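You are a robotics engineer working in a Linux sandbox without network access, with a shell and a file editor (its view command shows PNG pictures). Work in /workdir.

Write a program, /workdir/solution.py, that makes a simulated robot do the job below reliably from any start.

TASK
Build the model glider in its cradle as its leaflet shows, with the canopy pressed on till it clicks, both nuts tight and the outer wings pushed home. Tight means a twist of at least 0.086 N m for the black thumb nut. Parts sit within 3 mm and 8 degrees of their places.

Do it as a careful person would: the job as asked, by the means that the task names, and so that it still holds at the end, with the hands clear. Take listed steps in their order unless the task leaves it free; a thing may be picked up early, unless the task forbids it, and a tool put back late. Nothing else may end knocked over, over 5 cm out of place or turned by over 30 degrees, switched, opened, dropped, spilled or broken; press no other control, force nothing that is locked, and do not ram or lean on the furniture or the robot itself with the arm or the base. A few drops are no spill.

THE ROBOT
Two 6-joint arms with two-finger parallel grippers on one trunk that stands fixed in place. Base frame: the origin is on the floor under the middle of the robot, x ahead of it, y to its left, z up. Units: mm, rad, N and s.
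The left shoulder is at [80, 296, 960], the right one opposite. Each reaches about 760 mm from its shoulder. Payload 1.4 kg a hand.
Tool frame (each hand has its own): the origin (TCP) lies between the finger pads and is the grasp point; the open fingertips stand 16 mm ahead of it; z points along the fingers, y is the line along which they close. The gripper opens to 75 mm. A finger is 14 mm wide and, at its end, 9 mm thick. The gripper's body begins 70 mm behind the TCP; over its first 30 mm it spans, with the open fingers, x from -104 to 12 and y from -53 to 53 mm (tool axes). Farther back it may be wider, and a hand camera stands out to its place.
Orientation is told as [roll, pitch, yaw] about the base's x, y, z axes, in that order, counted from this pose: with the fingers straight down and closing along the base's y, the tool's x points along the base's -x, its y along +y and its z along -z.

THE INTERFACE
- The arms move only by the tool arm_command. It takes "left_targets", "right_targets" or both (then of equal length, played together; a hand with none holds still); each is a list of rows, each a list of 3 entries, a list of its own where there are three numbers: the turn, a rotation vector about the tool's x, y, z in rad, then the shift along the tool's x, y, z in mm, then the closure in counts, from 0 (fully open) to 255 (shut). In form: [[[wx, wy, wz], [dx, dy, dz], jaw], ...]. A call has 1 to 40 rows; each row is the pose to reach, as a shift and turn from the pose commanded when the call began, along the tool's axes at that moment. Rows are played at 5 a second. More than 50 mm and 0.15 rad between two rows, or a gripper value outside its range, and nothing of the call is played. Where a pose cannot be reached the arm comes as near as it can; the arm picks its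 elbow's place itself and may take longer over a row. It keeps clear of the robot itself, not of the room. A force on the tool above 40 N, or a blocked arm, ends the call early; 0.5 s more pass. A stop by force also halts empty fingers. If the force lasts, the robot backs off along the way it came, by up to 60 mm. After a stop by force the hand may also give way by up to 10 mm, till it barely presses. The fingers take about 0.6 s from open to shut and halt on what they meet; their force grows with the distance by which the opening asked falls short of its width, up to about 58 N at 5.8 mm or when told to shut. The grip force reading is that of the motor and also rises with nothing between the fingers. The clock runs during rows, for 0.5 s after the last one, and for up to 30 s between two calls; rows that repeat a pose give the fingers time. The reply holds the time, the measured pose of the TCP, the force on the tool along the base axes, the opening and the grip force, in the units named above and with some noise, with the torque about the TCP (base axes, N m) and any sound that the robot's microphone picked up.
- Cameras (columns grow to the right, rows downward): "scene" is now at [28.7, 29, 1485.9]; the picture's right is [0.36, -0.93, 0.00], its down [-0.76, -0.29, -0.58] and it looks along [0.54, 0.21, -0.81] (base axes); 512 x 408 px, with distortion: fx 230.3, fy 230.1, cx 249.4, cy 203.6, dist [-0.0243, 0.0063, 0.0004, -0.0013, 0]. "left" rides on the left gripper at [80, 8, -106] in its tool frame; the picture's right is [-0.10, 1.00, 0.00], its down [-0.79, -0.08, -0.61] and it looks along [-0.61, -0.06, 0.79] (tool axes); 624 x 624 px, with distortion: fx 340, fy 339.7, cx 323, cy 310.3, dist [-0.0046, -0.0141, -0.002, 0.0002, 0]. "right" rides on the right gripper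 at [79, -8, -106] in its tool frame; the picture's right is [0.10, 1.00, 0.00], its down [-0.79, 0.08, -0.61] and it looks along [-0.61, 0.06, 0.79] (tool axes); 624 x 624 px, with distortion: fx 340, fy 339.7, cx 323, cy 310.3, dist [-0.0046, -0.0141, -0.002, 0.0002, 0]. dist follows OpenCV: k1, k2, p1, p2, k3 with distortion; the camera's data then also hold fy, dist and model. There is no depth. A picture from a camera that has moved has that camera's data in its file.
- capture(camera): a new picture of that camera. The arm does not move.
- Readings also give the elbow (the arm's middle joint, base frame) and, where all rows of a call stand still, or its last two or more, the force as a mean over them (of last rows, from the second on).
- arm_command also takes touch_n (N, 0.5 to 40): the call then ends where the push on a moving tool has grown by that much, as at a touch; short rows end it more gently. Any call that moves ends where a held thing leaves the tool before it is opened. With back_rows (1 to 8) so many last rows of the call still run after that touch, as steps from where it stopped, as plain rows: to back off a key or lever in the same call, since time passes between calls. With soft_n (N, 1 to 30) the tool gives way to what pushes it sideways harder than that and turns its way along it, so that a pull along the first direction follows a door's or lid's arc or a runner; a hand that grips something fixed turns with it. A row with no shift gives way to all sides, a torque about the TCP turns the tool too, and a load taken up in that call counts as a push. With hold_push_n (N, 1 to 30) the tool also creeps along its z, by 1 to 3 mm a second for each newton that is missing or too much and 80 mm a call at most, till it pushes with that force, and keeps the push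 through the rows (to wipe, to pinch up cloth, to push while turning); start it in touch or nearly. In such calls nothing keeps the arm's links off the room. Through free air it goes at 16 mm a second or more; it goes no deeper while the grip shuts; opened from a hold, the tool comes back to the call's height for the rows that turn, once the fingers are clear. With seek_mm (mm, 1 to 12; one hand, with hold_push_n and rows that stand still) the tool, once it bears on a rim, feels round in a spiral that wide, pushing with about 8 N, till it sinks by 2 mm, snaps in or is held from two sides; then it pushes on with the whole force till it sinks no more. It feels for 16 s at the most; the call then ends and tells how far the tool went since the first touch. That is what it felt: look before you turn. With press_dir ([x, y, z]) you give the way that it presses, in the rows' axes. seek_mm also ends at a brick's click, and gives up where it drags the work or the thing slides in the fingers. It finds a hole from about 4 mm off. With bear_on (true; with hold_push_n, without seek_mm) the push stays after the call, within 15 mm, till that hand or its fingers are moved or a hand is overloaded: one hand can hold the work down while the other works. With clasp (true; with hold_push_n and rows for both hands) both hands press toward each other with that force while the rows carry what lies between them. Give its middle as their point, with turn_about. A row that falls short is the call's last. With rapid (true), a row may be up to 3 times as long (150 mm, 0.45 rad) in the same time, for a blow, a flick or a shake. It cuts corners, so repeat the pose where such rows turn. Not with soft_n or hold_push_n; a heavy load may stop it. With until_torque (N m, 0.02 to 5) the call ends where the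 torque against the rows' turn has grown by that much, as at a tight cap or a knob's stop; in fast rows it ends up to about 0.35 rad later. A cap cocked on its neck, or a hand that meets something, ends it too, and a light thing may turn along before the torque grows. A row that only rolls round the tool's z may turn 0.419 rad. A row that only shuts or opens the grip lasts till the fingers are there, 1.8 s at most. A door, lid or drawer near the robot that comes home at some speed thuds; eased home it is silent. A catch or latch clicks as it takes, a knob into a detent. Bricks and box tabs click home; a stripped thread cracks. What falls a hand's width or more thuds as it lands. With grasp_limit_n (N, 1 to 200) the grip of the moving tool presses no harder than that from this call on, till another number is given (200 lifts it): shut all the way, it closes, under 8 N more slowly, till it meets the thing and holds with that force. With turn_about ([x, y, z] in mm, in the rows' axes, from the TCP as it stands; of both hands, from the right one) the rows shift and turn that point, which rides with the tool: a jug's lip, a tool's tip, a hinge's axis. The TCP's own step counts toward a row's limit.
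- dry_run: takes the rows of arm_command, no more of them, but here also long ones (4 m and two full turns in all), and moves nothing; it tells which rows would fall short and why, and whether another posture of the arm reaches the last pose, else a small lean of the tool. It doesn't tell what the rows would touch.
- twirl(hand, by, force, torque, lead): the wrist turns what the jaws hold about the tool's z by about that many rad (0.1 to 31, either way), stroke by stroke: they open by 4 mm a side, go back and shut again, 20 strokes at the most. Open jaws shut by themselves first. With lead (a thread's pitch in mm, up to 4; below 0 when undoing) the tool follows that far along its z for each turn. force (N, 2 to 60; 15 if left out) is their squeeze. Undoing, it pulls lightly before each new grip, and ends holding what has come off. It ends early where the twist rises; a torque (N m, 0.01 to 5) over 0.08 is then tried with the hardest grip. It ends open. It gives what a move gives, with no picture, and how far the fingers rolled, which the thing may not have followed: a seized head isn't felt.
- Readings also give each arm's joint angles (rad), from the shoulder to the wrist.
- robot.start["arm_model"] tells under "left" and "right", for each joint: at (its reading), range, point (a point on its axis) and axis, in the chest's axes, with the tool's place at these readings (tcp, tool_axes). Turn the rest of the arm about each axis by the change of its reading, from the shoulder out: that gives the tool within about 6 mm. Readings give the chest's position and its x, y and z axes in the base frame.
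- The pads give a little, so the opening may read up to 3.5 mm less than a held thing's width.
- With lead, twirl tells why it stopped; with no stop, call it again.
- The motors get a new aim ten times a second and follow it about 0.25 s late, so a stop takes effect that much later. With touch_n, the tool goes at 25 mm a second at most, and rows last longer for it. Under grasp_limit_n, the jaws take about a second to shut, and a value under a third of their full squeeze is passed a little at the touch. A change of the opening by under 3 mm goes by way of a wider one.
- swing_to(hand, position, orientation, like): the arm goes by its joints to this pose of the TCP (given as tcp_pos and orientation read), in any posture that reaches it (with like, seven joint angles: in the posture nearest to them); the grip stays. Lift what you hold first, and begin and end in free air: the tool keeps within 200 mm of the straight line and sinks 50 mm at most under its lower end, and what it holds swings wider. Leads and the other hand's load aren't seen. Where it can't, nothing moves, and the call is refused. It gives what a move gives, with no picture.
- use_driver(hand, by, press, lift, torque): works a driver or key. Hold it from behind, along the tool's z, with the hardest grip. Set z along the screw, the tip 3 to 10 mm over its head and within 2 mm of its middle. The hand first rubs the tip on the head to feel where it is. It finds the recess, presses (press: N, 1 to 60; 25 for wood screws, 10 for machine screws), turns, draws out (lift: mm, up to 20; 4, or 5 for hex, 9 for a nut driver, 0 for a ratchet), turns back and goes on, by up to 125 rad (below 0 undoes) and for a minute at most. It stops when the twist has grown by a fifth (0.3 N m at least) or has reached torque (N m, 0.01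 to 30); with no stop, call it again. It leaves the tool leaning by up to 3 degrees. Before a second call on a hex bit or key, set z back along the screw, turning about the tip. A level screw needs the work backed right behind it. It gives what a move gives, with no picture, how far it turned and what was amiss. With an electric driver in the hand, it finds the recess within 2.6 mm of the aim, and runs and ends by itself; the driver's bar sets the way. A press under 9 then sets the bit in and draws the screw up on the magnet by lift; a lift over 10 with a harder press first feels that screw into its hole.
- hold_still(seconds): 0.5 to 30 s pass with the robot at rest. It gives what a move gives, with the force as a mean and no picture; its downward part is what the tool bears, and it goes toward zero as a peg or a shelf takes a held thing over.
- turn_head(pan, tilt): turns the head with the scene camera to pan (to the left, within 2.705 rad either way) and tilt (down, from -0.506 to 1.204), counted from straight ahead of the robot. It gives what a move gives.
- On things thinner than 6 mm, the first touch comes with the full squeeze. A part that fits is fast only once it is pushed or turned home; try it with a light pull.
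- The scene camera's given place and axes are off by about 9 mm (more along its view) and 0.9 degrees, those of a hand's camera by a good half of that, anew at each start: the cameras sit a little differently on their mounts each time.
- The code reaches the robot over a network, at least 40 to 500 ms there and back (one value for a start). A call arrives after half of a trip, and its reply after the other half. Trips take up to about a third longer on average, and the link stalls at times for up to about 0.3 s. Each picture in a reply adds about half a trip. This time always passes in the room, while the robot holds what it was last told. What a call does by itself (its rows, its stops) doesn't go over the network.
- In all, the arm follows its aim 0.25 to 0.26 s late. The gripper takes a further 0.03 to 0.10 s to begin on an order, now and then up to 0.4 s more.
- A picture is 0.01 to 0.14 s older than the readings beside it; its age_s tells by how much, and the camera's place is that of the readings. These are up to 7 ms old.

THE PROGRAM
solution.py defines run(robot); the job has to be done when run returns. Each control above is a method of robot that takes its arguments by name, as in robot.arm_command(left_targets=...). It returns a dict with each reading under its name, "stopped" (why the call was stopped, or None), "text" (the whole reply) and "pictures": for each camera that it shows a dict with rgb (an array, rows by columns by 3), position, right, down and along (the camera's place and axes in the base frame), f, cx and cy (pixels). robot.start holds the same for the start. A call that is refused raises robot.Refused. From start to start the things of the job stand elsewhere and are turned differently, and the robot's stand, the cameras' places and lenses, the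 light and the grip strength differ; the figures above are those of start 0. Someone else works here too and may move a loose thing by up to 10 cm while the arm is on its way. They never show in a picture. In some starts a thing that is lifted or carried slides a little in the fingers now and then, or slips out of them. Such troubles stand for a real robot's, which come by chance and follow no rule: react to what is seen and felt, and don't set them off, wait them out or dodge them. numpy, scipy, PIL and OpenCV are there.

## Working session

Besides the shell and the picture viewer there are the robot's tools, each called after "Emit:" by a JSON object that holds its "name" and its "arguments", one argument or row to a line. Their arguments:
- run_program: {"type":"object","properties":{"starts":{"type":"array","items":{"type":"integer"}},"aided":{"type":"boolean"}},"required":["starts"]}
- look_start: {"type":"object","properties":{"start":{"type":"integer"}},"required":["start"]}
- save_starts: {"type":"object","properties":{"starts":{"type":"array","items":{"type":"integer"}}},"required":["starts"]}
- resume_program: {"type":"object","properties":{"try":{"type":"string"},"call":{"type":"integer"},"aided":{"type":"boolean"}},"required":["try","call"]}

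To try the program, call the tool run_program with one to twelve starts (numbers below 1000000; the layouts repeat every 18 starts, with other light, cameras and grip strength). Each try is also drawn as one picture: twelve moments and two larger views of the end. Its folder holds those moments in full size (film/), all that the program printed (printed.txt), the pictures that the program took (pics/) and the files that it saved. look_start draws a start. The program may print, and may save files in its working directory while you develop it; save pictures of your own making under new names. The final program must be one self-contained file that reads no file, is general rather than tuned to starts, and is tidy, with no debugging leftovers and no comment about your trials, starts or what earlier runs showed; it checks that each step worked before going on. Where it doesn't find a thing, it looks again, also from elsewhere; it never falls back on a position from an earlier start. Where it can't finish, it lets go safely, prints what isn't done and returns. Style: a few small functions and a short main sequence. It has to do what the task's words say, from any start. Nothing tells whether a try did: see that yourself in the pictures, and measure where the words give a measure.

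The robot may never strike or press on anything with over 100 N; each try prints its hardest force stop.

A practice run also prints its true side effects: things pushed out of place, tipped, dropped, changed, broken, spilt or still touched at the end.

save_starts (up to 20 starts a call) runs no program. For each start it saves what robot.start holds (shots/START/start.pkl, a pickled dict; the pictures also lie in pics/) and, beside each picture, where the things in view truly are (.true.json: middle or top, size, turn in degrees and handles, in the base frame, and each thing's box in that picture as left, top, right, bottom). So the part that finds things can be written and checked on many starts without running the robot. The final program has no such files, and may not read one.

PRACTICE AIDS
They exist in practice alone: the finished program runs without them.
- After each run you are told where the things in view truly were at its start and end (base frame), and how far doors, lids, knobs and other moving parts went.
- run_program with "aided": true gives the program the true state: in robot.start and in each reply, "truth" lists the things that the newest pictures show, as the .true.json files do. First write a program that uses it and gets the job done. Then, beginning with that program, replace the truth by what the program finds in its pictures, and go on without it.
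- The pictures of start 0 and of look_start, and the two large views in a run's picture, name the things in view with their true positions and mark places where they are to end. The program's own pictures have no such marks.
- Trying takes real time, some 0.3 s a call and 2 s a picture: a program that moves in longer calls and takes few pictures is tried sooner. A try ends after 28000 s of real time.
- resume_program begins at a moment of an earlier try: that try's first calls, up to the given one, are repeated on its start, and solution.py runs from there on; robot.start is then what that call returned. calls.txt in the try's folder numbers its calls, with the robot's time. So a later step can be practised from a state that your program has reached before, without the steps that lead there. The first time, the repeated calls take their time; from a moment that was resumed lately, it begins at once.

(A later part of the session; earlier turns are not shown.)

```bash
cd /workdir && sed -n 301,600p src/60_skills.py; cat src/70_main.py
```

```text
    offset = (arm.load.pose - socket.pose)[:3, 3]
    left, aside = -offset @ socket.inward, offset - socket.inward * (offset @ socket.inward)
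    turned = norm(to_step(inv(socket.pose) @ arm.load.pose)[3:])
    astray = not socket.way[2] and 1 < left < socket.depth - 4 and is_off_tongue(bench, arm, socket)
    return left, aside, seen and left > -7 and turned < 0.3 and norm(aside) < 8 and not astray


def insert(bench, arm, socket, farther):
    """Feeds the held part into its socket, at first so much farther from the camera than that seems to be, and pushes it home.
    Where it sticks, it is stirred in ever wider rings about the place where it last sank. False if it does not go in."""
    sideways = unit(np.cross(socket.inward, socket.pose[:3, 3] - arm.picture.eye))
    axes, footing = np.array([0.85 * sideways, 1.2 * np.cross(sideways, socket.inward)]), chain(socket.body)[0].place
    target, centre = farther * unit(axes[1]), socket.tool(arm, socket.depth + 7)
    arm.stir(centre, axes)
    trim, least, stalls, drift, home = pose((centre - arm.pose)[:3, 3] * (0.85, 0.85, 0.55)), np.inf, 0, 0, False
    note('trim', arm, centre)  #dev
    while stalls < 8:
        left, aside, in_line = watch(bench, arm, socket, footing, least < socket.depth - 1.5)
        depth = socket.depth - max(norm(aside) - 1.5, 0)  # what is far off to the side is hardly in the socket yet
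        if left < min(least - 2, socket.depth + 1.5 if stalls else depth - 1.5):
            target = aside
        least, stalls = (left, 0) if left < least - 1.2 else (least, stalls + 1)
        say('PECK', arm.load.name, fmt(aside), 'st', stalls, 'left %.1f' % left, '' if in_line else 'ASTRAY', loud=True)  #dev
        if arm.clicked or not in_line:
            break
        home = left < (min(2.5 + 0.5 * stalls, 4.5, depth / 2) if socket.push else 0.4 * socket.depth)
        inside, short = home or left < socket.depth - 4, left > socket.depth + 2
        if home and (stalls > 1 or not socket.push):
            break
        drift = np.clip(drift * (stalls > 0) + 0.7 * (target - aside) * (left < socket.depth + 1.5), -5, 5)
        push = np.interp(stalls, (0, 1), (4.5, socket.push)) if home else 4.5 if inside else 3.5 + (0.7 if short else 0.2) * stalls
        centre = socket.tool(arm, left - push, aside if inside else target + drift)
        arm.stir(trim @ centre, axes * (1.2 + 0.55 * stalls * (not home)))
        note('stir', arm, centre)  #dev
    return home or arm.clicked


def put_in(bench, arm, socket):
    """Puts the held part into the socket."""
    arm.clicked = False
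    for farther in (0, 3, -3):
        bring(bench, arm, socket)
        if insert(bench, arm, socket, farther):
            return
        draw_out(bench, arm)
    raise Trouble(f'the {arm.load.name} does not go in')


def stand_in_slot(bench, arm, site):
    """Puts the held fin into that slot of its holder."""
    fin = arm.load
    slot = min((pose(), pose(SPARE_SLOT)), key=lambda slot: separation(fin.holder.pose @ slot, site.pose))
    fin.holder.anchor = fin.holder.place
    put_in(bench, arm, Socket(fin.holder, slot, fin.depth, DOWNWARD, 0))
    let_go(bench, arm, None)
    fin.place = fin.holder.pose @ slot
    fin.holder.place = fin.lying @ inv(slot)


def lower(bench, arm, site):
    """Lowers the held part until it touches down at the site. If it has swung too far for that, the touch turns it back."""
    part = arm.load
    as_held = not part.slid or can_bring(bench, arm, site.pose, LIFT)
    tool = site.pose @ inv(part.place if as_held else part.grasped)
    droop = np.subtract(*(apply(where, part.shape.corners)[:, 2].min() for where in (site.pose, tool @ part.place)))
    bench.travel(arm, arm.solve(raised(tool, 35 + max(droop, 0))))
    check_held(bench, arm, arm.look())
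    part.place = part.place if as_held else part.grasped
    with suppress(Blocked):
        arm.poise(raised(site.pose @ inv(part.place), 3), DOWNWARD, 0.8)
        arm.line_to(raised(site.pose @ inv(part.place), -1))


def set_down(bench, arm, site):
    """Sets the held part down, on the table or on its holder."""
    part = arm.load
    part.rest = site.rest
    if part.name == 'fin' and part.on_holder:
        stand_in_slot(bench, arm, site)
    else:
        lower(bench, arm, site)
        if part.name == 'pod' and part.rest is part.upright:
            balance(bench, arm)
        let_go(bench, arm, None)
    check_loose(bench, arm, part, 2, 2)


def nudge(bench, part, arm, grip, goal):
    """Slides a holder a little way, by the part that stands in it."""
    shift, in_holder = (goal - part.pose)[:3, 3] * (1, 1, 0), inv(part.lying) @ part.holder.pose
    grasp(bench, part, arm, grip)
    for tool in [pose(share * shift) @ arm.pose for share in np.linspace(0, 1, 5)[1:]]:
        arm.line_to(tool)
    let_go(bench, arm, None)
    part.holder.place = part.lying @ in_holder
    check_loose(bench, arm, part, 2, 3)


def poke(bench, plate, poses):
    """Pushes the tailplane through these poses, with the shut fingers on its leading edge."""
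    arm, tools = plan_poke(bench, plate, poses)
    bench.travel(arm, arm.solve(raised(tools[0], 50)))
    arm.open_to(0)
    arm.poise(tools[0], DOWNWARD, 1.5, 2)
    arm.glide(tools[1:])
    note('poked', arm, tools[-1])  #dev
    arm.line_to(pose(-8 * poses[-1][:3, 0]) @ tools[-1])
    take_off(bench, arm)
    return arm


def wrench(bench, plate, plan):
    """Turns the tailplane on its rails, with one finger at its leading edge and one at its trailing edge."""
    _, arm, grip, end = plan
    say('WRENCH', arm.name, '%.1f' % _, fmt(to_step(grip.tool @ pose(turn=DOWN)) * (1, 1, 1, 57, 57, 57), 0), fmt(to_step(inv(plate.pose) @ end), 2), loud=True)  #dev
    straddle(bench, plate, arm, grip)
    start, step = plate.pose, to_step(inv(plate.pose) @ end)
    tools = [pose(turn=rz(angle)) @ grip.tool for angle in np.sign(step[5]) * np.arange(0, 1, 0.04)]
    slack = sum(gaps(hand_at(arm, start @ tool, 75), [plate], 1)[1] > 0 for tool in tools[:15])
    arm.glide([*(start @ tool for tool in tools[1:slack]), *(start @ from_step(share * step) @ tools[slack] for share in np.linspace(0, 1, 20))])
    note('wrenched %d' % slack, arm, end @ tools[slack])  #dev
    arm.glide([end @ tool for tool in tools[slack::-1]])
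    lift(arm)


def turn_on_rails(bench, plate, goal):
    """Turns the tailplane, where it lies too far off to be grasped, until it is at the goal."""
    plate.origin, way = Site(plate.lying, plate.rest), np.sign(heading(inv(plate.lying) @ goal))
    for _ in range(5):
        if way * heading(inv(plate.lying) @ goal) < 0.1:
            return
        plan = plan_wrench(bench, plate, goal)
        if plan:
            wrench(bench, plate, plan)
            arm, plate.place = plan.arm, plan.goal
        else:
            rail = pose((0, 20 * way, 0))
            poses = [plate.lying @ rail @ pose(turn=rz(way * angle)) @ inv(rail) for angle in np.linspace(0, 0.25, 15)]
            arm, plate.place = poke(bench, plate, poses), poses[-1]
        check_loose(bench, arm, plate, 5, 8)
        say('WRENCHED', fmt(to_step(inv(goal) @ plate.pose), 2), loud=True)  #dev


def check_askew(bench, plate):
    """Notes how the tailplane hangs on its stud, where it leans on the pin until it drops home."""
    arm, middle = bench.nearest_arm(plate.goal[:3, 3]), plate.goal[:3, 3]
    leans = [TAIL_HOLE @ pose((0, 0, 4), rz(angle) @ ry(-0.1) @ rx(-0.2 * np.tanh(angle / 0.4))) @ inv(TAIL_HOLE) for angle in np.arange(-1.4, 1.5, 0.2)]
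    for _ in bench.look_around(arm, middle, [], 3):
        plate.forget()
        check_body(bench, plate.body, arm.picture, middle)
        finds = []
        for lean in (pose(), *leans):
            plate.put(plate.goal @ lean, plate.body)
            finds.append((fit([arm.picture], plate, spread((1, 1, 2), (5, 4, 7)), bench.things, plate.pose @ TAIL_HOLE), plate.place))
        plate.place = max(finds, key=lambda find: find[0])[1]
        if refit(bench, plate, arm.picture, spread(1, 2), 0.55):
            say('TWIST', '%.2f' % max(find[0] for find in finds), fmt(to_step(inv(plate.seat) @ plate.place) * (1, 1, 1, 57, 57, 57), 0), loud=True)  #dev
            return
    plate.forget()
    raise Trouble(f'the {plate.name} is not on its stud')


def press(bench, plate, start, end):
    """Twists the tailplane between these angles, with the fingertips on top of it, so that it drops onto the pin."""
    _, arm, grip, _ = plan_press(bench, plate, start, end)
    say('PRESS', arm.name, fmt(to_step(grip.tool @ pose(turn=DOWN)) * (1, 1, 1, 57, 57, 57), 0), loud=True)  #dev
    bench.travel(arm, arm.solve(raised(plate.goal @ swivel(start) @ grip.tool, 45)))
    check_body(bench, plate.body, arm.look(), plate.middle)
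    arm.open_to(grip.width + ROOM)
    arm.poise(raised(plate.goal @ swivel(start) @ grip.tool, PIN + 4), DOWNWARD, 1.5, 2)
    for angle in np.linspace(start, end, 5):
        arm.stir(raised(plate.goal @ swivel(angle) @ grip.tool, -1.5), np.eye(3)[:2] * 2.2, 2 * DOWNWARD)
        note('twist %.2f' % angle, arm)  #dev
    arm.play([arm.joints])
    take_off(bench, arm)


def twist_home(bench, plate):
    """Brings the tailplane round its stud and down over its pin."""
    for _ in range(6):
        check_askew(bench, plate)
        if separation(plate.place, plate.seat, 30) < 2.8:
            return
        start = heading(plate.place)
        end = np.copysign(0.12, -start)
        if abs(start) > 0.22:
            poke(bench, plate, [plate.goal @ swivel(angle) for angle in np.linspace(start, end, 38)])
        else:
            press(bench, plate, start, end)


def swing(arm, arc, end):
    """Turns the open hand round a nut, to that pose of the arc."""
    start, step = np.argmin([separation(tool, arm.pose) for tool in arc]), max(1, len(arc) // 8)
    arm.glide([*(raised(arc[k], 4.5) for k in range(start, end, step if end > start else -step)), raised(arc[end], 1.5), arc[end]], 110)
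    for _ in range(2):
        if separation(arm.pose, arc[end], 30) > 2:
            arm.line_to(arc[end])
    if separation(arm.pose, arc[end], 30) > 6:
        raise Trouble(f'the {arm.name} hand has caught on something')


def reach_for(bench, nut, arm, stroke):
    """Brings the open fingers round the nut on its stud. Returns how far it has yet to go down."""
    easiest = stroke[leeway(arm.solve_roughly(raised(nut.goal @ stroke, 40))).argmax()]
    bench.travel(arm, arm.solve(raised(nut.goal @ easiest, 35)))
    check_body(bench, nut.body, arm.look(), nut.goal[:3, 3])
    if not refit(bench, nut, arm.picture, spread((0.7, 0.7, 4), 1), 0.35):
        nut.forget()
        raise Trouble(f'the {nut.name} is not on its stud')
    arm.open_to(28)
    arm.poise(raised(nut.goal @ easiest, 2 - THREAD), DOWNWARD, 1, 2)
    return np.clip(nut.place[2, 3] - nut.seat[2, 3] + THREAD, 0, THREAD)


def turn_nut(nut, arm, arc, sink=0, **options):
    """Takes the nut at the arc's start and turns it toward the arc's end. Returns the turns, and False if a twist ended them."""
    swing(arm, arc, 0)
    arm.open_to(0)
    note('shut', arm, arc[0])  #dev
    if not 14 < arm.width < 19:
        raise Trouble(f'the fingers missed the {nut.name}')
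    before = arm.pose
    ran_on = arm.glide(raised(arc[[*range(1, len(arc)), -1]], -sink), **options)
    turns = heading(before @ inv(arm.pose)) / (2 * np.pi)
    note('turned %.2f %d' % (turns, not ran_on), arm, arc[-1])  #dev
    arm.open_to(27)
    return turns, ran_on


def leave_nut(bench, arm, arc):
    swing(arm, raised(arc, 1.5), leeway(arm.solve_roughly(raised(arc, 40))).argmax())
    let_go(bench, arm, None)


def tighten(bench, nut):
    """Turns the nut down its stud, stroke by stroke, until it has thrice withstood a good twist."""
    arm, stroke = plan_strokes(bench, nut)
    slack, total, stops = reach_for(bench, nut, arm, stroke), 0, 0
    say('stroke', arm.name, len(stroke), fmt(to_step(stroke[0])), 'slack %.1f' % slack, loud=True)  #dev
    while stops < 3:
        if total > slack + 4.5:
            raise Trouble(f'the {nut.name} does not come tight')
        arc = raised(nut.goal @ stroke, 0.5 * max(slack - total, 0) - THREAD)
        options = dict(stride=17, until_torque=0.25) if stops else dict(sink=2 * (slack - total > 3), until_torque=0.15)
        turns, ran_on = turn_nut(nut, arm, arc, **options)
        total, stops = total + turns, 0 if ran_on else 1 if turns > 0.1 else stops + 1
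    say('turned %.2f' % total, loud=True)  #dev
    leave_nut(bench, arm, arc)
    nut.place = raised(nut.seat, -THREAD)
    check_heading(bench, bench.parts[nut.clamps], arm.look())


def ease(bench, nut):
    """Undoes the nut by about half a turn."""
    arm, stroke = plan_strokes(bench, nut)
    reach_for(bench, nut, arm, stroke)
    arc = raised(nut.goal @ stroke[::-1], -THREAD)
    for _ in range(1 + 20 // len(arc)):
        turn_nut(nut, arm, arc, stride=17)
    leave_nut(bench, arm, arc)


def set_straight(bench, plate):
    """Turns the wing centre square, while it is loose on its stud and pin, by pushing on its leading edge with the open fingers."""
    _, arm, grip, _ = plan_squaring(bench, plate)
    bench.travel(arm, arm.solve(raised(plate.goal @ grip.tool, 45)))
    check_body(bench, plate.body, arm.look(), plate.middle)
    arm.open_to(grip.width + ROOM)
    tool = grip.tool
    for _ in range(4):
        arm.poise(plate.goal @ tool, DOWNWARD, 1.5, 2)
        arm.stir(plate.goal @ pose((10, 0, 0)) @ tool, 1.2 * np.eye(3)[1:])
        note('squared', arm, plate.goal @ pose((7, 0, 0)) @ tool)  #dev
        arm.line_to(plate.goal @ tool)
        check_heading(bench, plate, arm.look())
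        if abs(heading(plate.place)) < 0.008:
            break
        tool = pose(turn=rz(-0.6 * heading(plate.place))) @ tool
    take_off(bench, arm)
# ---------------------------------------------------------------- the job

def shift_to_reach(bench, part, in_the_way=False):
    """Moves the part elsewhere, if it is in the way or cannot go to its seat well from where it lies. False if it stays."""
    plan = plan_stopover(bench, part, in_the_way)
    if plan: say('STOPOVER', part.name, plan.arm and plan.arm.name, '%.1f' % plan.cost, fmt(to_step(inv(part.pose) @ plan.goal if not plan.arm else plan.goal), 1), loud=True)  #dev
    if plan and not plan.arm:
        with suppress(OutOfReach):
            turn_on_rails(bench, part, plan.goal)
    elif plan and part.name == 'fin' and part.on_holder and separation(plan.goal, part.pose) < 60:
        nudge(bench, part, plan.arm, plan.grip, plan.goal)
    elif plan:
        take(bench, part, plan.arm, plan.grip)
        set_down(bench, plan.arm, Site(plan.goal, part.upright if norm(plan.goal[2] - part.upright[2]) < 0.5 else plan.goal))
    return plan is not None


def find_way(bench, part):
    """A plan that takes the part to its seat. If need be, the part or a neighbour of it is moved first."""
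    def plan_way():
        return best_plan(bench.arms, part, part.lying, part.goal @ part.seatings, part.entry, bench.obstacles(part))

    plan = plan_way()
    if (not plan or plan.cost > AWKWARD) and shift_to_reach(bench, part):
        plan = plan_way()
    if plan:
        return plan
    neighbours = [other for other in bench.parts.values() if other is not part and other.parent is None and other.place is not None and not other.holder]
    for other in sorted(neighbours, key=lambda other: min(norm(other.middle - where[:3, 3]) for where in (part.pose, part.goal)))[:2]:
        if hinders(bench, other, part) and shift_to_reach(bench, other, in_the_way=True):
            break
    else:
        part.forget()
    raise Trouble(f'neither arm can bring the {part.name} to its seat')


def put_on(bench, part):
    """Takes the part and puts it on the glider."""
    plan = find_way(bench, part)
    arm, seating = plan.arm, inv(part.goal) @ plan.goal
    say('PLAN', part.name, plan.arm.name, '%.1f' % plan.cost, fmt(to_step(plan.grip.tool @ pose(turn=DOWN)) * (1, 1, 1, 57, 57, 57), 0), 'askew %.2f' % heading(seating) if seating[2, 3] > 1 else '', loud=True)  #dev
    take(bench, part, arm, plan.grip)
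    put_in(bench, arm, Socket(part.body, part.seat @ seating, part.depth - seating[2, 3], part.way, part.push * (seating[2, 3] < 1)))
    if part.name == 'canopy' and not arm.clicked:
        part.push += 4
        raise Trouble('the canopy has not clicked')
    let_go(bench, arm, part.body)
    part.place = part.seat @ seating


def fasten(bench, nut):
    """Tightens the nut. If that clamps the wing centre askew, eases the nut, sets the centre straight and tightens anew."""
    plate = bench.parts[nut.clamps]
    tighten(bench, nut)
    for _ in range(2):
        if plate.name == 'wing centre' and abs(heading(plate.place)) > 0.0105:
            ease(bench, nut)
            with suppress(OutOfReach):
                set_straight(bench, plate)
            tighten(bench, nut)


def assemble(bench, part):
    """Mounts the part, and checks that it sits."""
    if isinstance(part.body, Part) and part.body.parent is None:
        assemble(bench, part.body)
    if part.parent is None:
        put_on(bench, part)
    if 'nut' in part.name:
        fasten(bench, part)
    if part.name == 'tailplane':
        twist_home(bench, part)
    check_seat(bench, part)


def free_hands(bench):
    """Puts back what a hand still holds, and takes the hands off the work."""
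    for arm in bench.arms:
        if not arm.holds:
            arm.lose_load()
        if arm.load:
            draw_out(bench, arm)
            set_down(bench, arm, arm.load.origin)
        elif arm.jaw:
            let_go(bench, arm, None)


def find_again(bench, part):
    """Looks for a lost part: at its seat, if it was last seen about there, and then all over the table."""
    seat = apply(part.goal, part.shape.middle)
    if norm((part.last_seen[-1] - seat)[:2]) < 40 + part.depth and not any(norm(miss - seat) < 20 for miss in part.misses):
        part.put(part.goal, part.body)
        with suppress(Trouble):
            check_seat(bench, part)
    if part.place is None:
        bench.survey([part])
        if part.grasped is not None or part.rest is not part.upright:
            pin_down(bench, part)


def persist(step, bench, part, tries):
    """Does a step. After a trouble, frees the hands, looks for the part if need be, and tries anew."""
    for _ in range(tries):
        try:
            free_hands(bench)
            if part.place is None:
                find_again(bench, part)
            return step(bench, part)
        except Trouble as trouble:
            say('TROUBLE', part.name, trouble, loud=True)  #dev
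            last = trouble
            if 'could not be found' in str(trouble):
                break
    raise last


def get_ready(bench):
    """Finds the cradle and the parts, and moves those parts that would be hard to get at later."""
    bench.find_cradle()
    for arm in bench.arms:
        arm.renew_aim()
    for arm in bench.arms:
        bench.calibrate(arm)
    bench.survey(list(bench.parts.values()))
    bench.stand_place = bench.parts['fin'].holder.pose
    snapshot(bench, 'surveyed')  #dev
    for name in ('battery', 'weight', 'canopy', 'wing nut', 'tail nut', 'pod', 'fin', 'tailplane'):
        with suppress(Trouble):
            persist(shift_to_reach, bench, bench.parts[name], 3)


def withdraw(bench):
    """Parks the arms. A part that will not go back to where it was is laid on the table."""
    for _ in range(4):
        with suppress(Trouble):
            free_hands(bench)
            for arm in bench.arms:
                bench.travel_alone(arm, bench.parking(arm))
            return
        for part in (arm.load for arm in bench.arms if arm.load):
            for spot in free_spots(bench, part)[:1]:
                part.origin = Site(*2 * [pose(spot) @ part.standing(part.pose[:3, :3])])


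def run(robot):
    bench = Bench(robot)
    to_do = list(bench.parts.values())
    try:
        get_ready(bench)
        while to_do:
            persist(assemble, bench, to_do[0], 10)
            snapshot(bench, to_do[0].name)  #dev
            to_do.pop(0)
    except Trouble as trouble:
        print(f'Stopped, as {trouble}. Not done:', ', '.join(part.name for part in to_do))
        say('STOPPED', trouble, loud=True)  #dev
    withdraw(bench)
```

```bash
cd /workdir && cat dev/fallen.py dev/p1.py dev/harness.py dev/x0.py && cat src/20_models.py
```

```text
"""fallen.py name N: plans for a part fallen near its place, in the bench as it stands when the part is due"""
import sys; sys.path.insert(0,'/workdir/dev')
import p1,numpy as np,time
L=p1.L;name=sys.argv[1];rng=np.random.default_rng(1);out=[]
def d(P,start):
    if not P: return 'NONE'
    a,b=start@P.grip.tool,P.goal@P.grip.tool
    return '%s%.1f[%.0f>%.0f%s]'%(P.arm.name[0],P.cost,np.degrees(np.arccos(-a[2,2])),np.degrees(np.arccos(-b[2,2])),'' if P.grip.sidelong else 'n')
for k in range(int(sys.argv[2])):
    B=p1.bench(k%18);p=B.parts[name];c=p.middle;t0=time.time()
    for q in B.parts.values():
        if q is p: break
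        q.put(q.goal,q.body)
    for _ in range(200):
        turn=p.falls[1+rng.integers(min(2,len(p.falls)-1))] if len(sys.argv)<4 else p.falls[int(sys.argv[3])]
        big=name=='fuselage'
        p.rest=p.place=L.pose((*(c[:2]+rng.uniform(-1,1,2)*(30 if big else 80)),740+14*big),L.rz(rng.uniform(-.4,.4) if big else rng.uniform(-3.14,3.14)))@p.standing(turn)
        if L.gaps([(p.shape,p.place)],[o for o in B.obstacles(p) if not big or o is not p.holder],5)[1:].min()>3: break
    P=L.best_plan(B.arms,p,p.lying,p.goal@p.seatings,p.entry,B.obstacles(p));s=d(P,p.lying)
    if not P or P.cost>L.AWKWARD:
        Q=L.plan_stopover(B,p,False);s+=' SO '+d(Q,p.lying)
        if Q: s+='z%.0f '%(Q.goal[2,3]-740)+d(L.best_plan(B.arms,p,Q.goal,p.goal@p.seatings,p.entry,B.obstacles(p)),Q.goal)
    out.append('%d(%d) %s %.0fs'%(k%18,p.middle[0],s,time.time()-t0))
print(name,' | '.join(out))
import sys,time,pickle; sys.path.insert(0,'/workdir/dev')
import lib,truth,numpy as np,types
L=lib.load(99);CR=pickle.load(open('/workdir/dev/cr.pkl','rb'))
MAP={'fuselage':'fuselage','battery':'battery','weight':'weight','canopy':'canopy','tailplane':'tailplane','wing centre':'centre','wing nut':'nut','tail nut':'nut2','fin':'fin','pod':'pod','green wing':'green','red wing':'red'}
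def bench(s):
    B=L.Bench(types.SimpleNamespace(start=pickle.load(open(f'/workdir/shots/{s}/start.pkl','rb'))));T=truth.layout(s)
    c=CR[s][:2,3];B.cradle.place=B.cradle.anchor=L.pose([round((c[0]-6)/50)*50+4,round((c[1]+65)/50)*50-65,740]);B.fixtures=L.fixtures(B.cradle)
    for k,v in MAP.items():
        p=B.parts[k];p.place=T[v].copy();p.place[2,3]=p.rest[2,3]
        if p.holder: p.holder.place=p.place
    B.stand_place=B.parts['fin'].holder.pose
    return B
def desc(P,part):
    if not P: return 'NONE'
    T=P.goal@P.grip.tool;G=P.grip.tool;lean=np.arcsin(abs(G[2,1]))
    return '%s%.1f t%.0f'%(P.arm.name[0],P.cost,np.degrees(np.arcsin(-G[2,0]/np.cos(lean))))+(' @%.0f l%.0f'%(L.apply(G,[0,0,11])[1],np.degrees(lean))+' y%.0f'%np.degrees(L.heading(P.goal)) if part.name in('tailplane','wing centre') else '')
if __name__=='__main__':
  for s in eval(sys.argv[1]):
    B=bench(s);o=[];t0=time.time()
    for k,p in B.parts.items():
        P=L.plan_stopover(B,p,False)
        if P: o.append('*%s>(%d,%d,%d) %s'%(k[:6],*P.goal[:2,3],np.degrees(L.heading(P.goal)),desc(P,p)));p.place=P.goal
    t1=time.time()
    for k,p in B.parts.items():
        P=L.best_plan(B.arms,p,p.pose,p.goal@p.seatings,p.entry,B.obstacles(p))
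        if not P or P.cost>3.2 or k in('tailplane','wing centre'): o.append(k[:6]+':'+desc(P,p))
        if k=='tailplane' and P and P.goal[2,3]>p.goal[2,3]+1:
            p.put(P.goal,p.body);a,t=L.plan_twist(B,p);o[-1]+=' tw%s t%.0f y%.0f'%(a.name[0],np.degrees(np.arcsin(-t[2,0])),np.degrees(L.heading(t[:3,:3]@L.DOWN)))
        p.put(p.goal,p.body)
    print(s,'%.0f+%.0fs'%(t1-t0,time.time()-t1),' | '.join(o),flush=True)
def state(run,tag):
    """a bench as a dev run saved it"""
    st=pickle.load(open('/workdir/runs/%s/state_%s.pkl'%(run.replace('_','_start'),tag),'rb'));B=bench(0)
    every={t.name:t for t in [B.cradle,*B.arms,*B.parts.values(),*[p.holder for p in B.parts.values() if p.holder]]}
    for a in B.arms: vars(a).update(st['arms'][a.name])
    for p in B.parts.values(): p.forget()
    for n,(place,parent) in st['things'].items(): every[n].place=every[n].anchor=place;every[n].parent=every.get(parent)
    B.fixtures=L.fixtures(B.cradle);return B
# ---- development harness (appended by dev/build.py)
import pickle, traceback, time, base64
LOG, TEXT, PICS, CALLS = [], [], [], [0]; cv2.setNumThreads(1)
def fmt(v, n=1): return '[' + ' '.join('%.*f' % (n, x) for x in v) + ']'
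def say(*a, loud=False):
    s = '%d ' % CALLS[0] + ' '.join(map(str, a)); TEXT.append(s)
    if loud: TEXT[-1] += ' !!'
    if 'END' in s or 'Traceback' in s: print(s)
def note(tag, arm, goal=None):
    s = ''
    if goal is not None:
        s = 'err %s rot %s' % (fmt(arm.pose[:3, 3] - goal[:3, 3]), fmt(np.degrees(Rotation.from_matrix(arm.pose[:3, :3] @ goal[:3, :3].T).as_rotvec())))
    say(tag, arm.name[0], 'z%.1f' % arm.pose[2, 3], s, 'lag', fmt((forward(arm.aim) - forward(arm.joints))[:3, 3]), 'F', fmt(arm.force, 0), 'T', fmt(arm.torque, 2), 'dj', fmt((arm.aim - arm.joints) * 1000, 0), 'w%.1f' % arm.width)
def show(bench, thing, pictures, before, support):
    p = pictures[-1]; now = thing.pose; c = thing.shape.middle
    say('FIT', thing.name, 'q%.2f' % support, 'at', fmt(now[:3, 3]), fmt(np.degrees(Rotation.from_matrix(now[:3, :3]).as_rotvec())), 'moved', fmt(apply(now, c) - apply(before, c)), fmt(np.degrees(Rotation.from_matrix(now[:3, :3] @ before[:3, :3].T).as_rotvec())))
    scene = [t for t in bench.things if t.name != thing.name] + [thing]
    uv = [trace(p, t, scene)[1] for t in scene if t.rides_on(thing)]
    PICS.append(dict(call=p.shot['call'], at=CALLS[0], name=thing.name, uv=np.vstack(uv).astype('f4'), q=support, camera=p.camera, pose=now, before=before, joints=getattr(p, 'joints', None), free=np.packbits(p.free), scene={t.name: t.pose for t in scene}))
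class Recorder:
    def __init__(s, robot): s.r, s.start, s.Refused = robot, robot.start, robot.Refused
    def __getattr__(s, name):
        def call(**kw):
            rep = getattr(s.r, name)(**kw); CALLS[0] += 1
            for p in rep.get('pictures', {}).values(): p['call'] = CALLS[0]
            LOG.append(dict(n=CALLS[0], name=name, kw=kw, rep={k: v for k, v in rep.items() if k not in ('pictures', 'arm_model')}, pics={c: {k: v for k, v in p.items() if k != 'rgb'} for c, p in rep.get('pictures', {}).items()}))
            odd = [l for l in rep['text'].split('\n') if not re.match(r'time|left_|right_|chest|head pan|taken|(left|right) joints allow|truth', l)]
            if odd or rep.get('stopped'): say('  >>', name, rep.get('stopped'), '|', ' '.join(odd)[:400])
            return rep
        return call
def snapshot(bench, tag):
    things = {t.name: (t.place, t.parent.name if t.parent else None) for t in bench.things}
    arms = {a.name: {k: v for k, v in vars(a).items() if isinstance(v, (np.ndarray, int, float)) or k == 'sightings'} for a in bench.arms}
    pickle.dump(dict(things=things, arms=arms, call=CALLS[0]), open('state_%s.pkl' % tag.replace(' ', '_'), 'wb')); say('STATE', tag, 't=%.0f cpu=%.0f' % (time.time() - T0, time.process_time())); flush()
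def restore(robot, state):
    start = robot.start
    robot.start = dict(BLANK); bench = Bench(robot); robot.start = start
    every = {t.name: t for t in [bench.cradle, *bench.arms, *bench.parts.values(), *[p.holder for p in bench.parts.values() if p.holder]]}
    for a in bench.arms:
        vars(a).update(state['arms'][a.name])
        for side, finger in a.fingers.items(): finger.place = pose((0, side * a.width / 2, 0))
    for n, (place, parent) in state['things'].items():
        every[n].place, every[n].parent = place, every.get(parent)
        if parent in ('left', 'right'): every[parent].load = every[n]
    bench.fixtures = fixtures(bench.cradle); CALLS[0] = state['call']
    return bench
BLANK = {h + k: v for h in ('left', 'right') for k, v in (('_orientation', [0, 0, 0]), ('_tcp_pos', [350, 0, 980]), ('_width', 75), ('_ft_torque', [0, 0, 0]), ('_wrist_force', [0, 0, 0]))}
BLANK['text'] = ''
BLANK['pictures'] = {h: dict(position=[0, 0, 0], right=[1, 0, 0], down=[0, 1, 0], along=[0, 0, 1]) for h in ('left', 'right')}
main = run
def run(robot):
    global T0
    T0 = time.time(); robot = Recorder(robot)
    for p in robot.start.get('pictures', {}).values(): p['call'] = 0
    try:
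        experiment(restore(robot, pickle.loads(base64.b64decode(STATE))) if STATE else Bench(robot)) if experiment else main(robot)
    except Exception:
        say(traceback.format_exc()[-900:], loud=True)
    finally:
        say('END t=%.0f cpu=%.0f' % (time.time() - T0, time.process_time()), loud=True); flush(); pickle.dump(dict(log=LOG, fits=PICS, start={k: {c: {a: b for a, b in p.items() if a != 'rgb'} for c, p in v.items()} if k == 'pictures' else v for k, v in robot.start.items()}), open('log.pkl', 'wb'))
def flush(): open('notes.txt', 'w').write('\n'.join(TEXT) + '\n')
experiment = None
# ---------------------------------------------------------------- models of the parts

UP, SPARE_SLOT = (0, 0, 1), (0, 80, 0)
COLOURS = {  # typical colour, tolerance of its tint, darkest and lightest value
    'mat': ((75, 115, 92), 0.03, 40, 190), 'white': ((240, 238, 232), 0.035, 130, 400), 'black': ((42, 44, 43), 0.05, 0, 75),
    'grey': ((107, 111, 111), 0.025, 60, 200), 'slate': ((54, 60, 54), 0.05, 30, 95), 'steel': ((160, 155, 155), 0.05, 70, 400), 'hole': ((120, 110, 100), 1.0, 0, 400),
    'blue': ((38, 64, 135), 0.08, 50, 230), 'red': ((226, 55, 48), 0.07, 110, 400), 'green': ((58, 185, 92), 0.05, 110, 300),
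    'orange': ((237, 122, 38), 0.045, 150, 400), 'yellow': ((160, 135, 22), 0.06, 60, 400), 'brass': ((165, 128, 38), 0.045, 65, 400),
    'olive': ((74, 71, 29), 0.085, 30, 400), 'copper': ((130, 62, 20), 0.08, 35, 300), 'wood': ((152, 106, 61), 0.04, 60, 250), 'ply': ((205, 173, 116), 0.03, 120, 400)}


def mirrored(points):
    points = np.array(points, float)
    return np.vstack([points, points[::-1] * (1, -1, 1)])


def box(x0, x1, y0, y1, z0, z1):
    return np.array(list(product((x0, x1), (y0, y1), (z0, z1))), float)


def slab(outline, z0, z1):
    return mirrored([(x, y, z) for z in (z0, z1) for x, y in outline])


def oblong(x0, x1, half, z):
    return mirrored([(x0, half, z), (x1, half, z)])


def ring(x, z, radius, count=16):
    angles = np.arange(count) * 2 * np.pi / count
    return np.c_[x + radius * np.cos(angles), radius * np.sin(angles), np.full(count, z)]


def upright(x, *profile, count=24):
    """A turned body on a vertical axis, from (height, radius) pairs."""
    return np.vstack([ring(x, z, radius, count) for z, radius in profile])


def lying(z, *profile, count=20):
    """A turned body along x, from (x, radius) pairs."""
    return upright(z, *profile, count=count)[:, ::-1]


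def cradle_shape():
    def cheek(x0, x1, y0, y1, z0, z1):
        return np.array([(x, y, z) for x in (x0, x1) for y, z in ((y0, z0), (y1, z0), (y1, z1), (y0 + ~4.46, z1), (y0, z1 - ~2.26))])
    plate, half, end, top, post, post_half, inner, outer = ~8.46, ~23.54, ~55.14, ~29.76, ~45.54, ~14.40, ~18.51, ~40.99
    cheeks = [cheek(x0, x1, inner, half, top, ~46.66) for x0, x1 in ((-end, -outer), (outer, end))]
    cheeks.append(cheek(~188.05, ~200.11, ~9.44, post_half, post, ~55.70))
    solids = [('ply', slab([(~-71.01, 36), (~223.84, 36)], 0, plate)), ('wood', box(-end, end, -half, half, plate, top)),
              ('wood', box(~182.18, ~205.90, -post_half, post_half, plate, post))]
    return Shape(solids + [('wood', c * (1, side, 1)) for c in cheeks for side in (1, -1)], [('hole', oblong(~-26.76, ~34.45, ~3.69, top), UP)])


def fuselage_shape():
    deck, half, seat, seat_half, tail, tail_half = ~29.76, ~17.82, ~45.71, ~13.71, ~31.57, ~9.15
    sections = [(~-116.56, ~2.92, ~23.14, 15), (~-110.58, ~8.03, ~26.55, 8), (~-98.81, ~12.78, ~29.18, 3), (~-80.57, ~16.35, deck, 0),
                (~-59.17, half, deck, 0), (~50.91, half, deck, 0), (~80.08, ~13.51, deck, 8), (~107.30, ~6.74, deck, 18)]
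    hull = mirrored([(x, w, top - drop) for x, w, top, _ in sections for drop in (0, 1)])
    belly = mirrored([point for x, w, top, low in sections for point in
                      ((x, w - 0.3, top - 1), (x, w - 0.3, 0.6 * low + 0.4 * top), (x, 0.7 * w, 0.9 * low + 0.1 * top), (x, 0.4 * w, low))])
    solids = [('white', hull), ('', belly), ('black', lying(~23.75, (105, 5), (159, 5))), ('black', box(~-30.60, ~29.19, -3, 3, ~-8.09, 0)),
              ('white', slab([(~-3.89, seat_half), (~50.53, seat_half), (~76.06, ~9.75), (~89.26, ~6.03)], deck, seat)),
              ('white', box(~158.80, ~232.09, -tail_half, tail_half, ~17.77, tail))]
    for x, foot, top, radius in ((~19.32, seat, ~63.20, 2.4), (~43.26, seat, ~52.14, 2), (~175.06, tail, ~45.12, 2.4), (~195.02, tail, ~37.89, 2)):
        solids.append(('steel', upright(x, (foot, radius), (top, radius), count=12)))
    holes = [ring(~-68.60, deck, ~7.44, 24), oblong(~-55.16, ~-14.16, ~9.50, deck), oblong(~65.27, ~83.06, ~2.87, seat), oblong(~207.02, ~226.86, ~2.90, tail)]
    x0, x1, z0, z1 = ~-55.58, ~44.25, ~17.96, ~22.00
    stripe = np.array([(x0, half, z0), (x1, half, z0), (x1, half, z1), (x0, half, z1)])
    return Shape(solids, [('hole', hole, UP) for hole in holes] + [('hole', stripe * (1, side, 1), (0, side, 0)) for side in (1, -1)])


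def aerofoil(y, front=-28, rear=28, thickness=1.0):
    profile = [(-28, 0), (-28, ~4.52), (~-25.23, ~7.15), (~-17.18, ~9.60), (-8, 10), (~6.29, ~8.37), (28, ~2.96), (28, 0)]
    return np.array([(front + (x + 28) / 56 * (rear - front), y, z * thickness) for x, z in profile])


def centre_shape():
    end, front, rear, under, over, slope = ~44.37, ~-13.12, ~-3.19, ~3.21, ~6.16, ~0.12
    sections = ((end, 0, 0), (~65.29, 0, 0), (~70.24, ~2.47, ~0.96))
    tongue = np.array([(x, y, z + slope * (y - end)) for y, dx, dz in sections for x in (front + dx, rear - dx) for z in (under + dz, over - dz)])
    return Shape([('white', mirrored(aerofoil(end))), ('black', tongue), ('black', tongue * (1, -1, 1))],
                 [('hole', ring(~-10.13, ~9.85, ~2.84), UP), ('hole', ring(~13.83, ~6.05, ~2.34), UP)])


def wing_shape(colour, side):
    joint = aerofoil(~40.23)
    outer = [joint, aerofoil(~110.49, ~-25.94, ~24.84, ~0.87), aerofoil(~155.09, ~-20.12, ~20.91, ~0.66), aerofoil(170, ~-9.25, ~16.84, ~0.41)]
    x0, x1, z0, z1 = ~-13.67, ~-2.60, ~3.43, ~6.82
    socket = np.array([(x0, 0, z0), (x1, 0, z0), (x1, 0, z1), (x0, 0, z1)])
    return Shape([('white', np.vstack([aerofoil(0), joint]) * (1, side, 1)), (colour, np.vstack(outer) * (1, side, 1))],
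                 [('hole', socket, (0, -side, 0))])


def tailplane_shape():
    top, tip = ~5.74, ~66.18
    return Shape([('orange', slab([(~-21.29, ~12.00), (~-10.30, ~58.09), (~-1.22, tip), (21, tip)], 0, top))],
                 [('hole', ring(~-7.19, top, ~2.93), UP), ('hole', ring(~12.84, top, ~2.41), UP)])


def pod_shape():
    axis, radius, rear, hub, prop, half, tab = ~48.75, ~9.15, ~12.06, ~19.08, ~22.10, ~4.46, ~8.59
    stations = ((3, 0.5, ~2.41), (~15.41, ~1.09, ~4.09), (~30.24, 0.8, ~2.17))
    blade = np.array([(prop + s * dx, y, s * dz) for y, dx, dz in stations for s in (1, -1)] + [(prop + 1, 13, 0), (prop - 1, 13, 0)])
    return Shape([('grey', lying(axis, (~-22.15, ~2.20), (~-17.07, ~7.13), (~-9.11, radius), (rear, radius))),
                  ('copper', lying(axis, (rear, 7.5), (hub, 7.5))), ('black', lying(axis, (hub, ~3.75), (~24.70, ~3.58), (~29.49, 0.5), count=10)),
                  ('black', blade + (0, 0, axis)), ('black', blade * (1, -1, -1) + (0, 0, axis)),
                  ('slate', box(~-10.57, ~10.49, -half, half, 12, axis - 7)), ('slate', box(-tab, tab, -2.5, 2.5, 0, 12))])


def fin_shape():
    top = ~55.86
    outline = ((~-12.14, 0), (~4.82, ~51.88), (~9.84, top), (~25.66, top), (~29.83, ~51.95), (~25.81, 0))
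    return Shape([('blue', mirrored([(x, 3, z) for x, z in outline])), ('wood', box(-9.5, 9.5, -2.5, 2.5, -11, 0))])


def canopy_shape():
    sections = ((-46, ~5.68, ~1.77), (~-37.92, ~12.07, ~10.95), (~-23.34, ~16.35, ~17.62), (~0.08, ~17.39, ~21.23), (~24.62, ~17.27, ~20.98), (46, ~16.47, ~19.01))
    arch = np.abs([(np.cos(a), np.sin(a)) for a in np.linspace(0, np.pi / 2, 7)]) ** ~0.63
    return Shape([('blue', mirrored([(x, half * c, height * s) for x, half, height in sections for c, s in arch]))])


def battery_shape():
    label = ~16.88
    return Shape([('yellow', box(-20, 20, -9, 9, 0, 24))], [('yellow', oblong(-label, label, ~6.39, 24), UP)])


def weight_shape():
    """The weight, whose bright side mirrors the mat."""
    return Shape([('olive', upright(0, (0, 5.5), (1.5, 7), (22, 7))), ('brass', upright(0, (22, 7), (22.5, 7), (24, 5.5)))])


def nut_shape():
    return Shape([('black', upright(0, (0, 7.9), (1, 8.9), (10, 8.9), (11, 7.9)))])


def rack_shape(front, rear, half, rail):
    """A holder's plate and its two rails, under a part that lies on them."""
    return Shape([('', box(front, rear, -half, half, -18, -12))]
                 + [('', box(front + 5, rear - 5, y - 4, y + 4, -12, 0)) for y in (rail, -rail)])


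def trestle_shape():
    """The fuselage's holder, under the fuselage."""
    cheeks = [box(x, x + 20, y, y + 8, 0, 16) for x, y in product((-60, 36), (-26, 18))]
    return Shape([('', block) for block in (box(-61, 189, -26, 26, -16, 0), box(165, 189, -15, 15, 0, 16), *cheeks)])


def stand_shape():
    """The fin's holder with its spare slot, under the fin."""
    return Shape([('wood', box(-25, 25, -20, 100, -20, 0))], [('hole', oblong(-10.3, 10.3, 3.3, 0) + SPARE_SLOT, UP)])


def finger_shape(side):
    """A finger in the tool's frame, with the jaws shut."""
    sections = ((16, -6.6, 5.7, 0.3, 2.7), (2.2, -18.6, 5.8, 0.35, 5.0), (-12.8, -31.9, 5.9, 1.15, 7.7), (-54.4, -68.7, 6.2, 3.5, 25.0))
    corners = np.array([(x, side * y, z) for z, far, near, inner, outer in sections for x in (far, near) for y in (inner, outer)])
    return Shape([('', corners[k:k + 8]) for k in (0, 4, 8)] + [('', box(-97, 6.2, -25 * side, 26 * side, -64, -55))],
                 [('hole', corners[[2, 6, 14, 15, 11, 3]], (1, 0, 0)), ('hole', corners[[0, 4, 12, 14, 6, 2]], (0, -side, 0))])


def hand_shape():
    """The gripper's body, the wrist and the camera on its stalk, in the tool's frame."""
    camera = apply(pose((80, 0, -106), ry(-0.66)), box(-15, 15, -24, 24, -28, 0))
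    return Shape([('black', box(-104, 12, -53, 53, -100, -62)), ('', upright(-44, (-200, 70), (-125, 70), (-100, 35), count=8)),
                  ('black', camera), ('', box(0, 85, -20, 20, -140, -112))])
```

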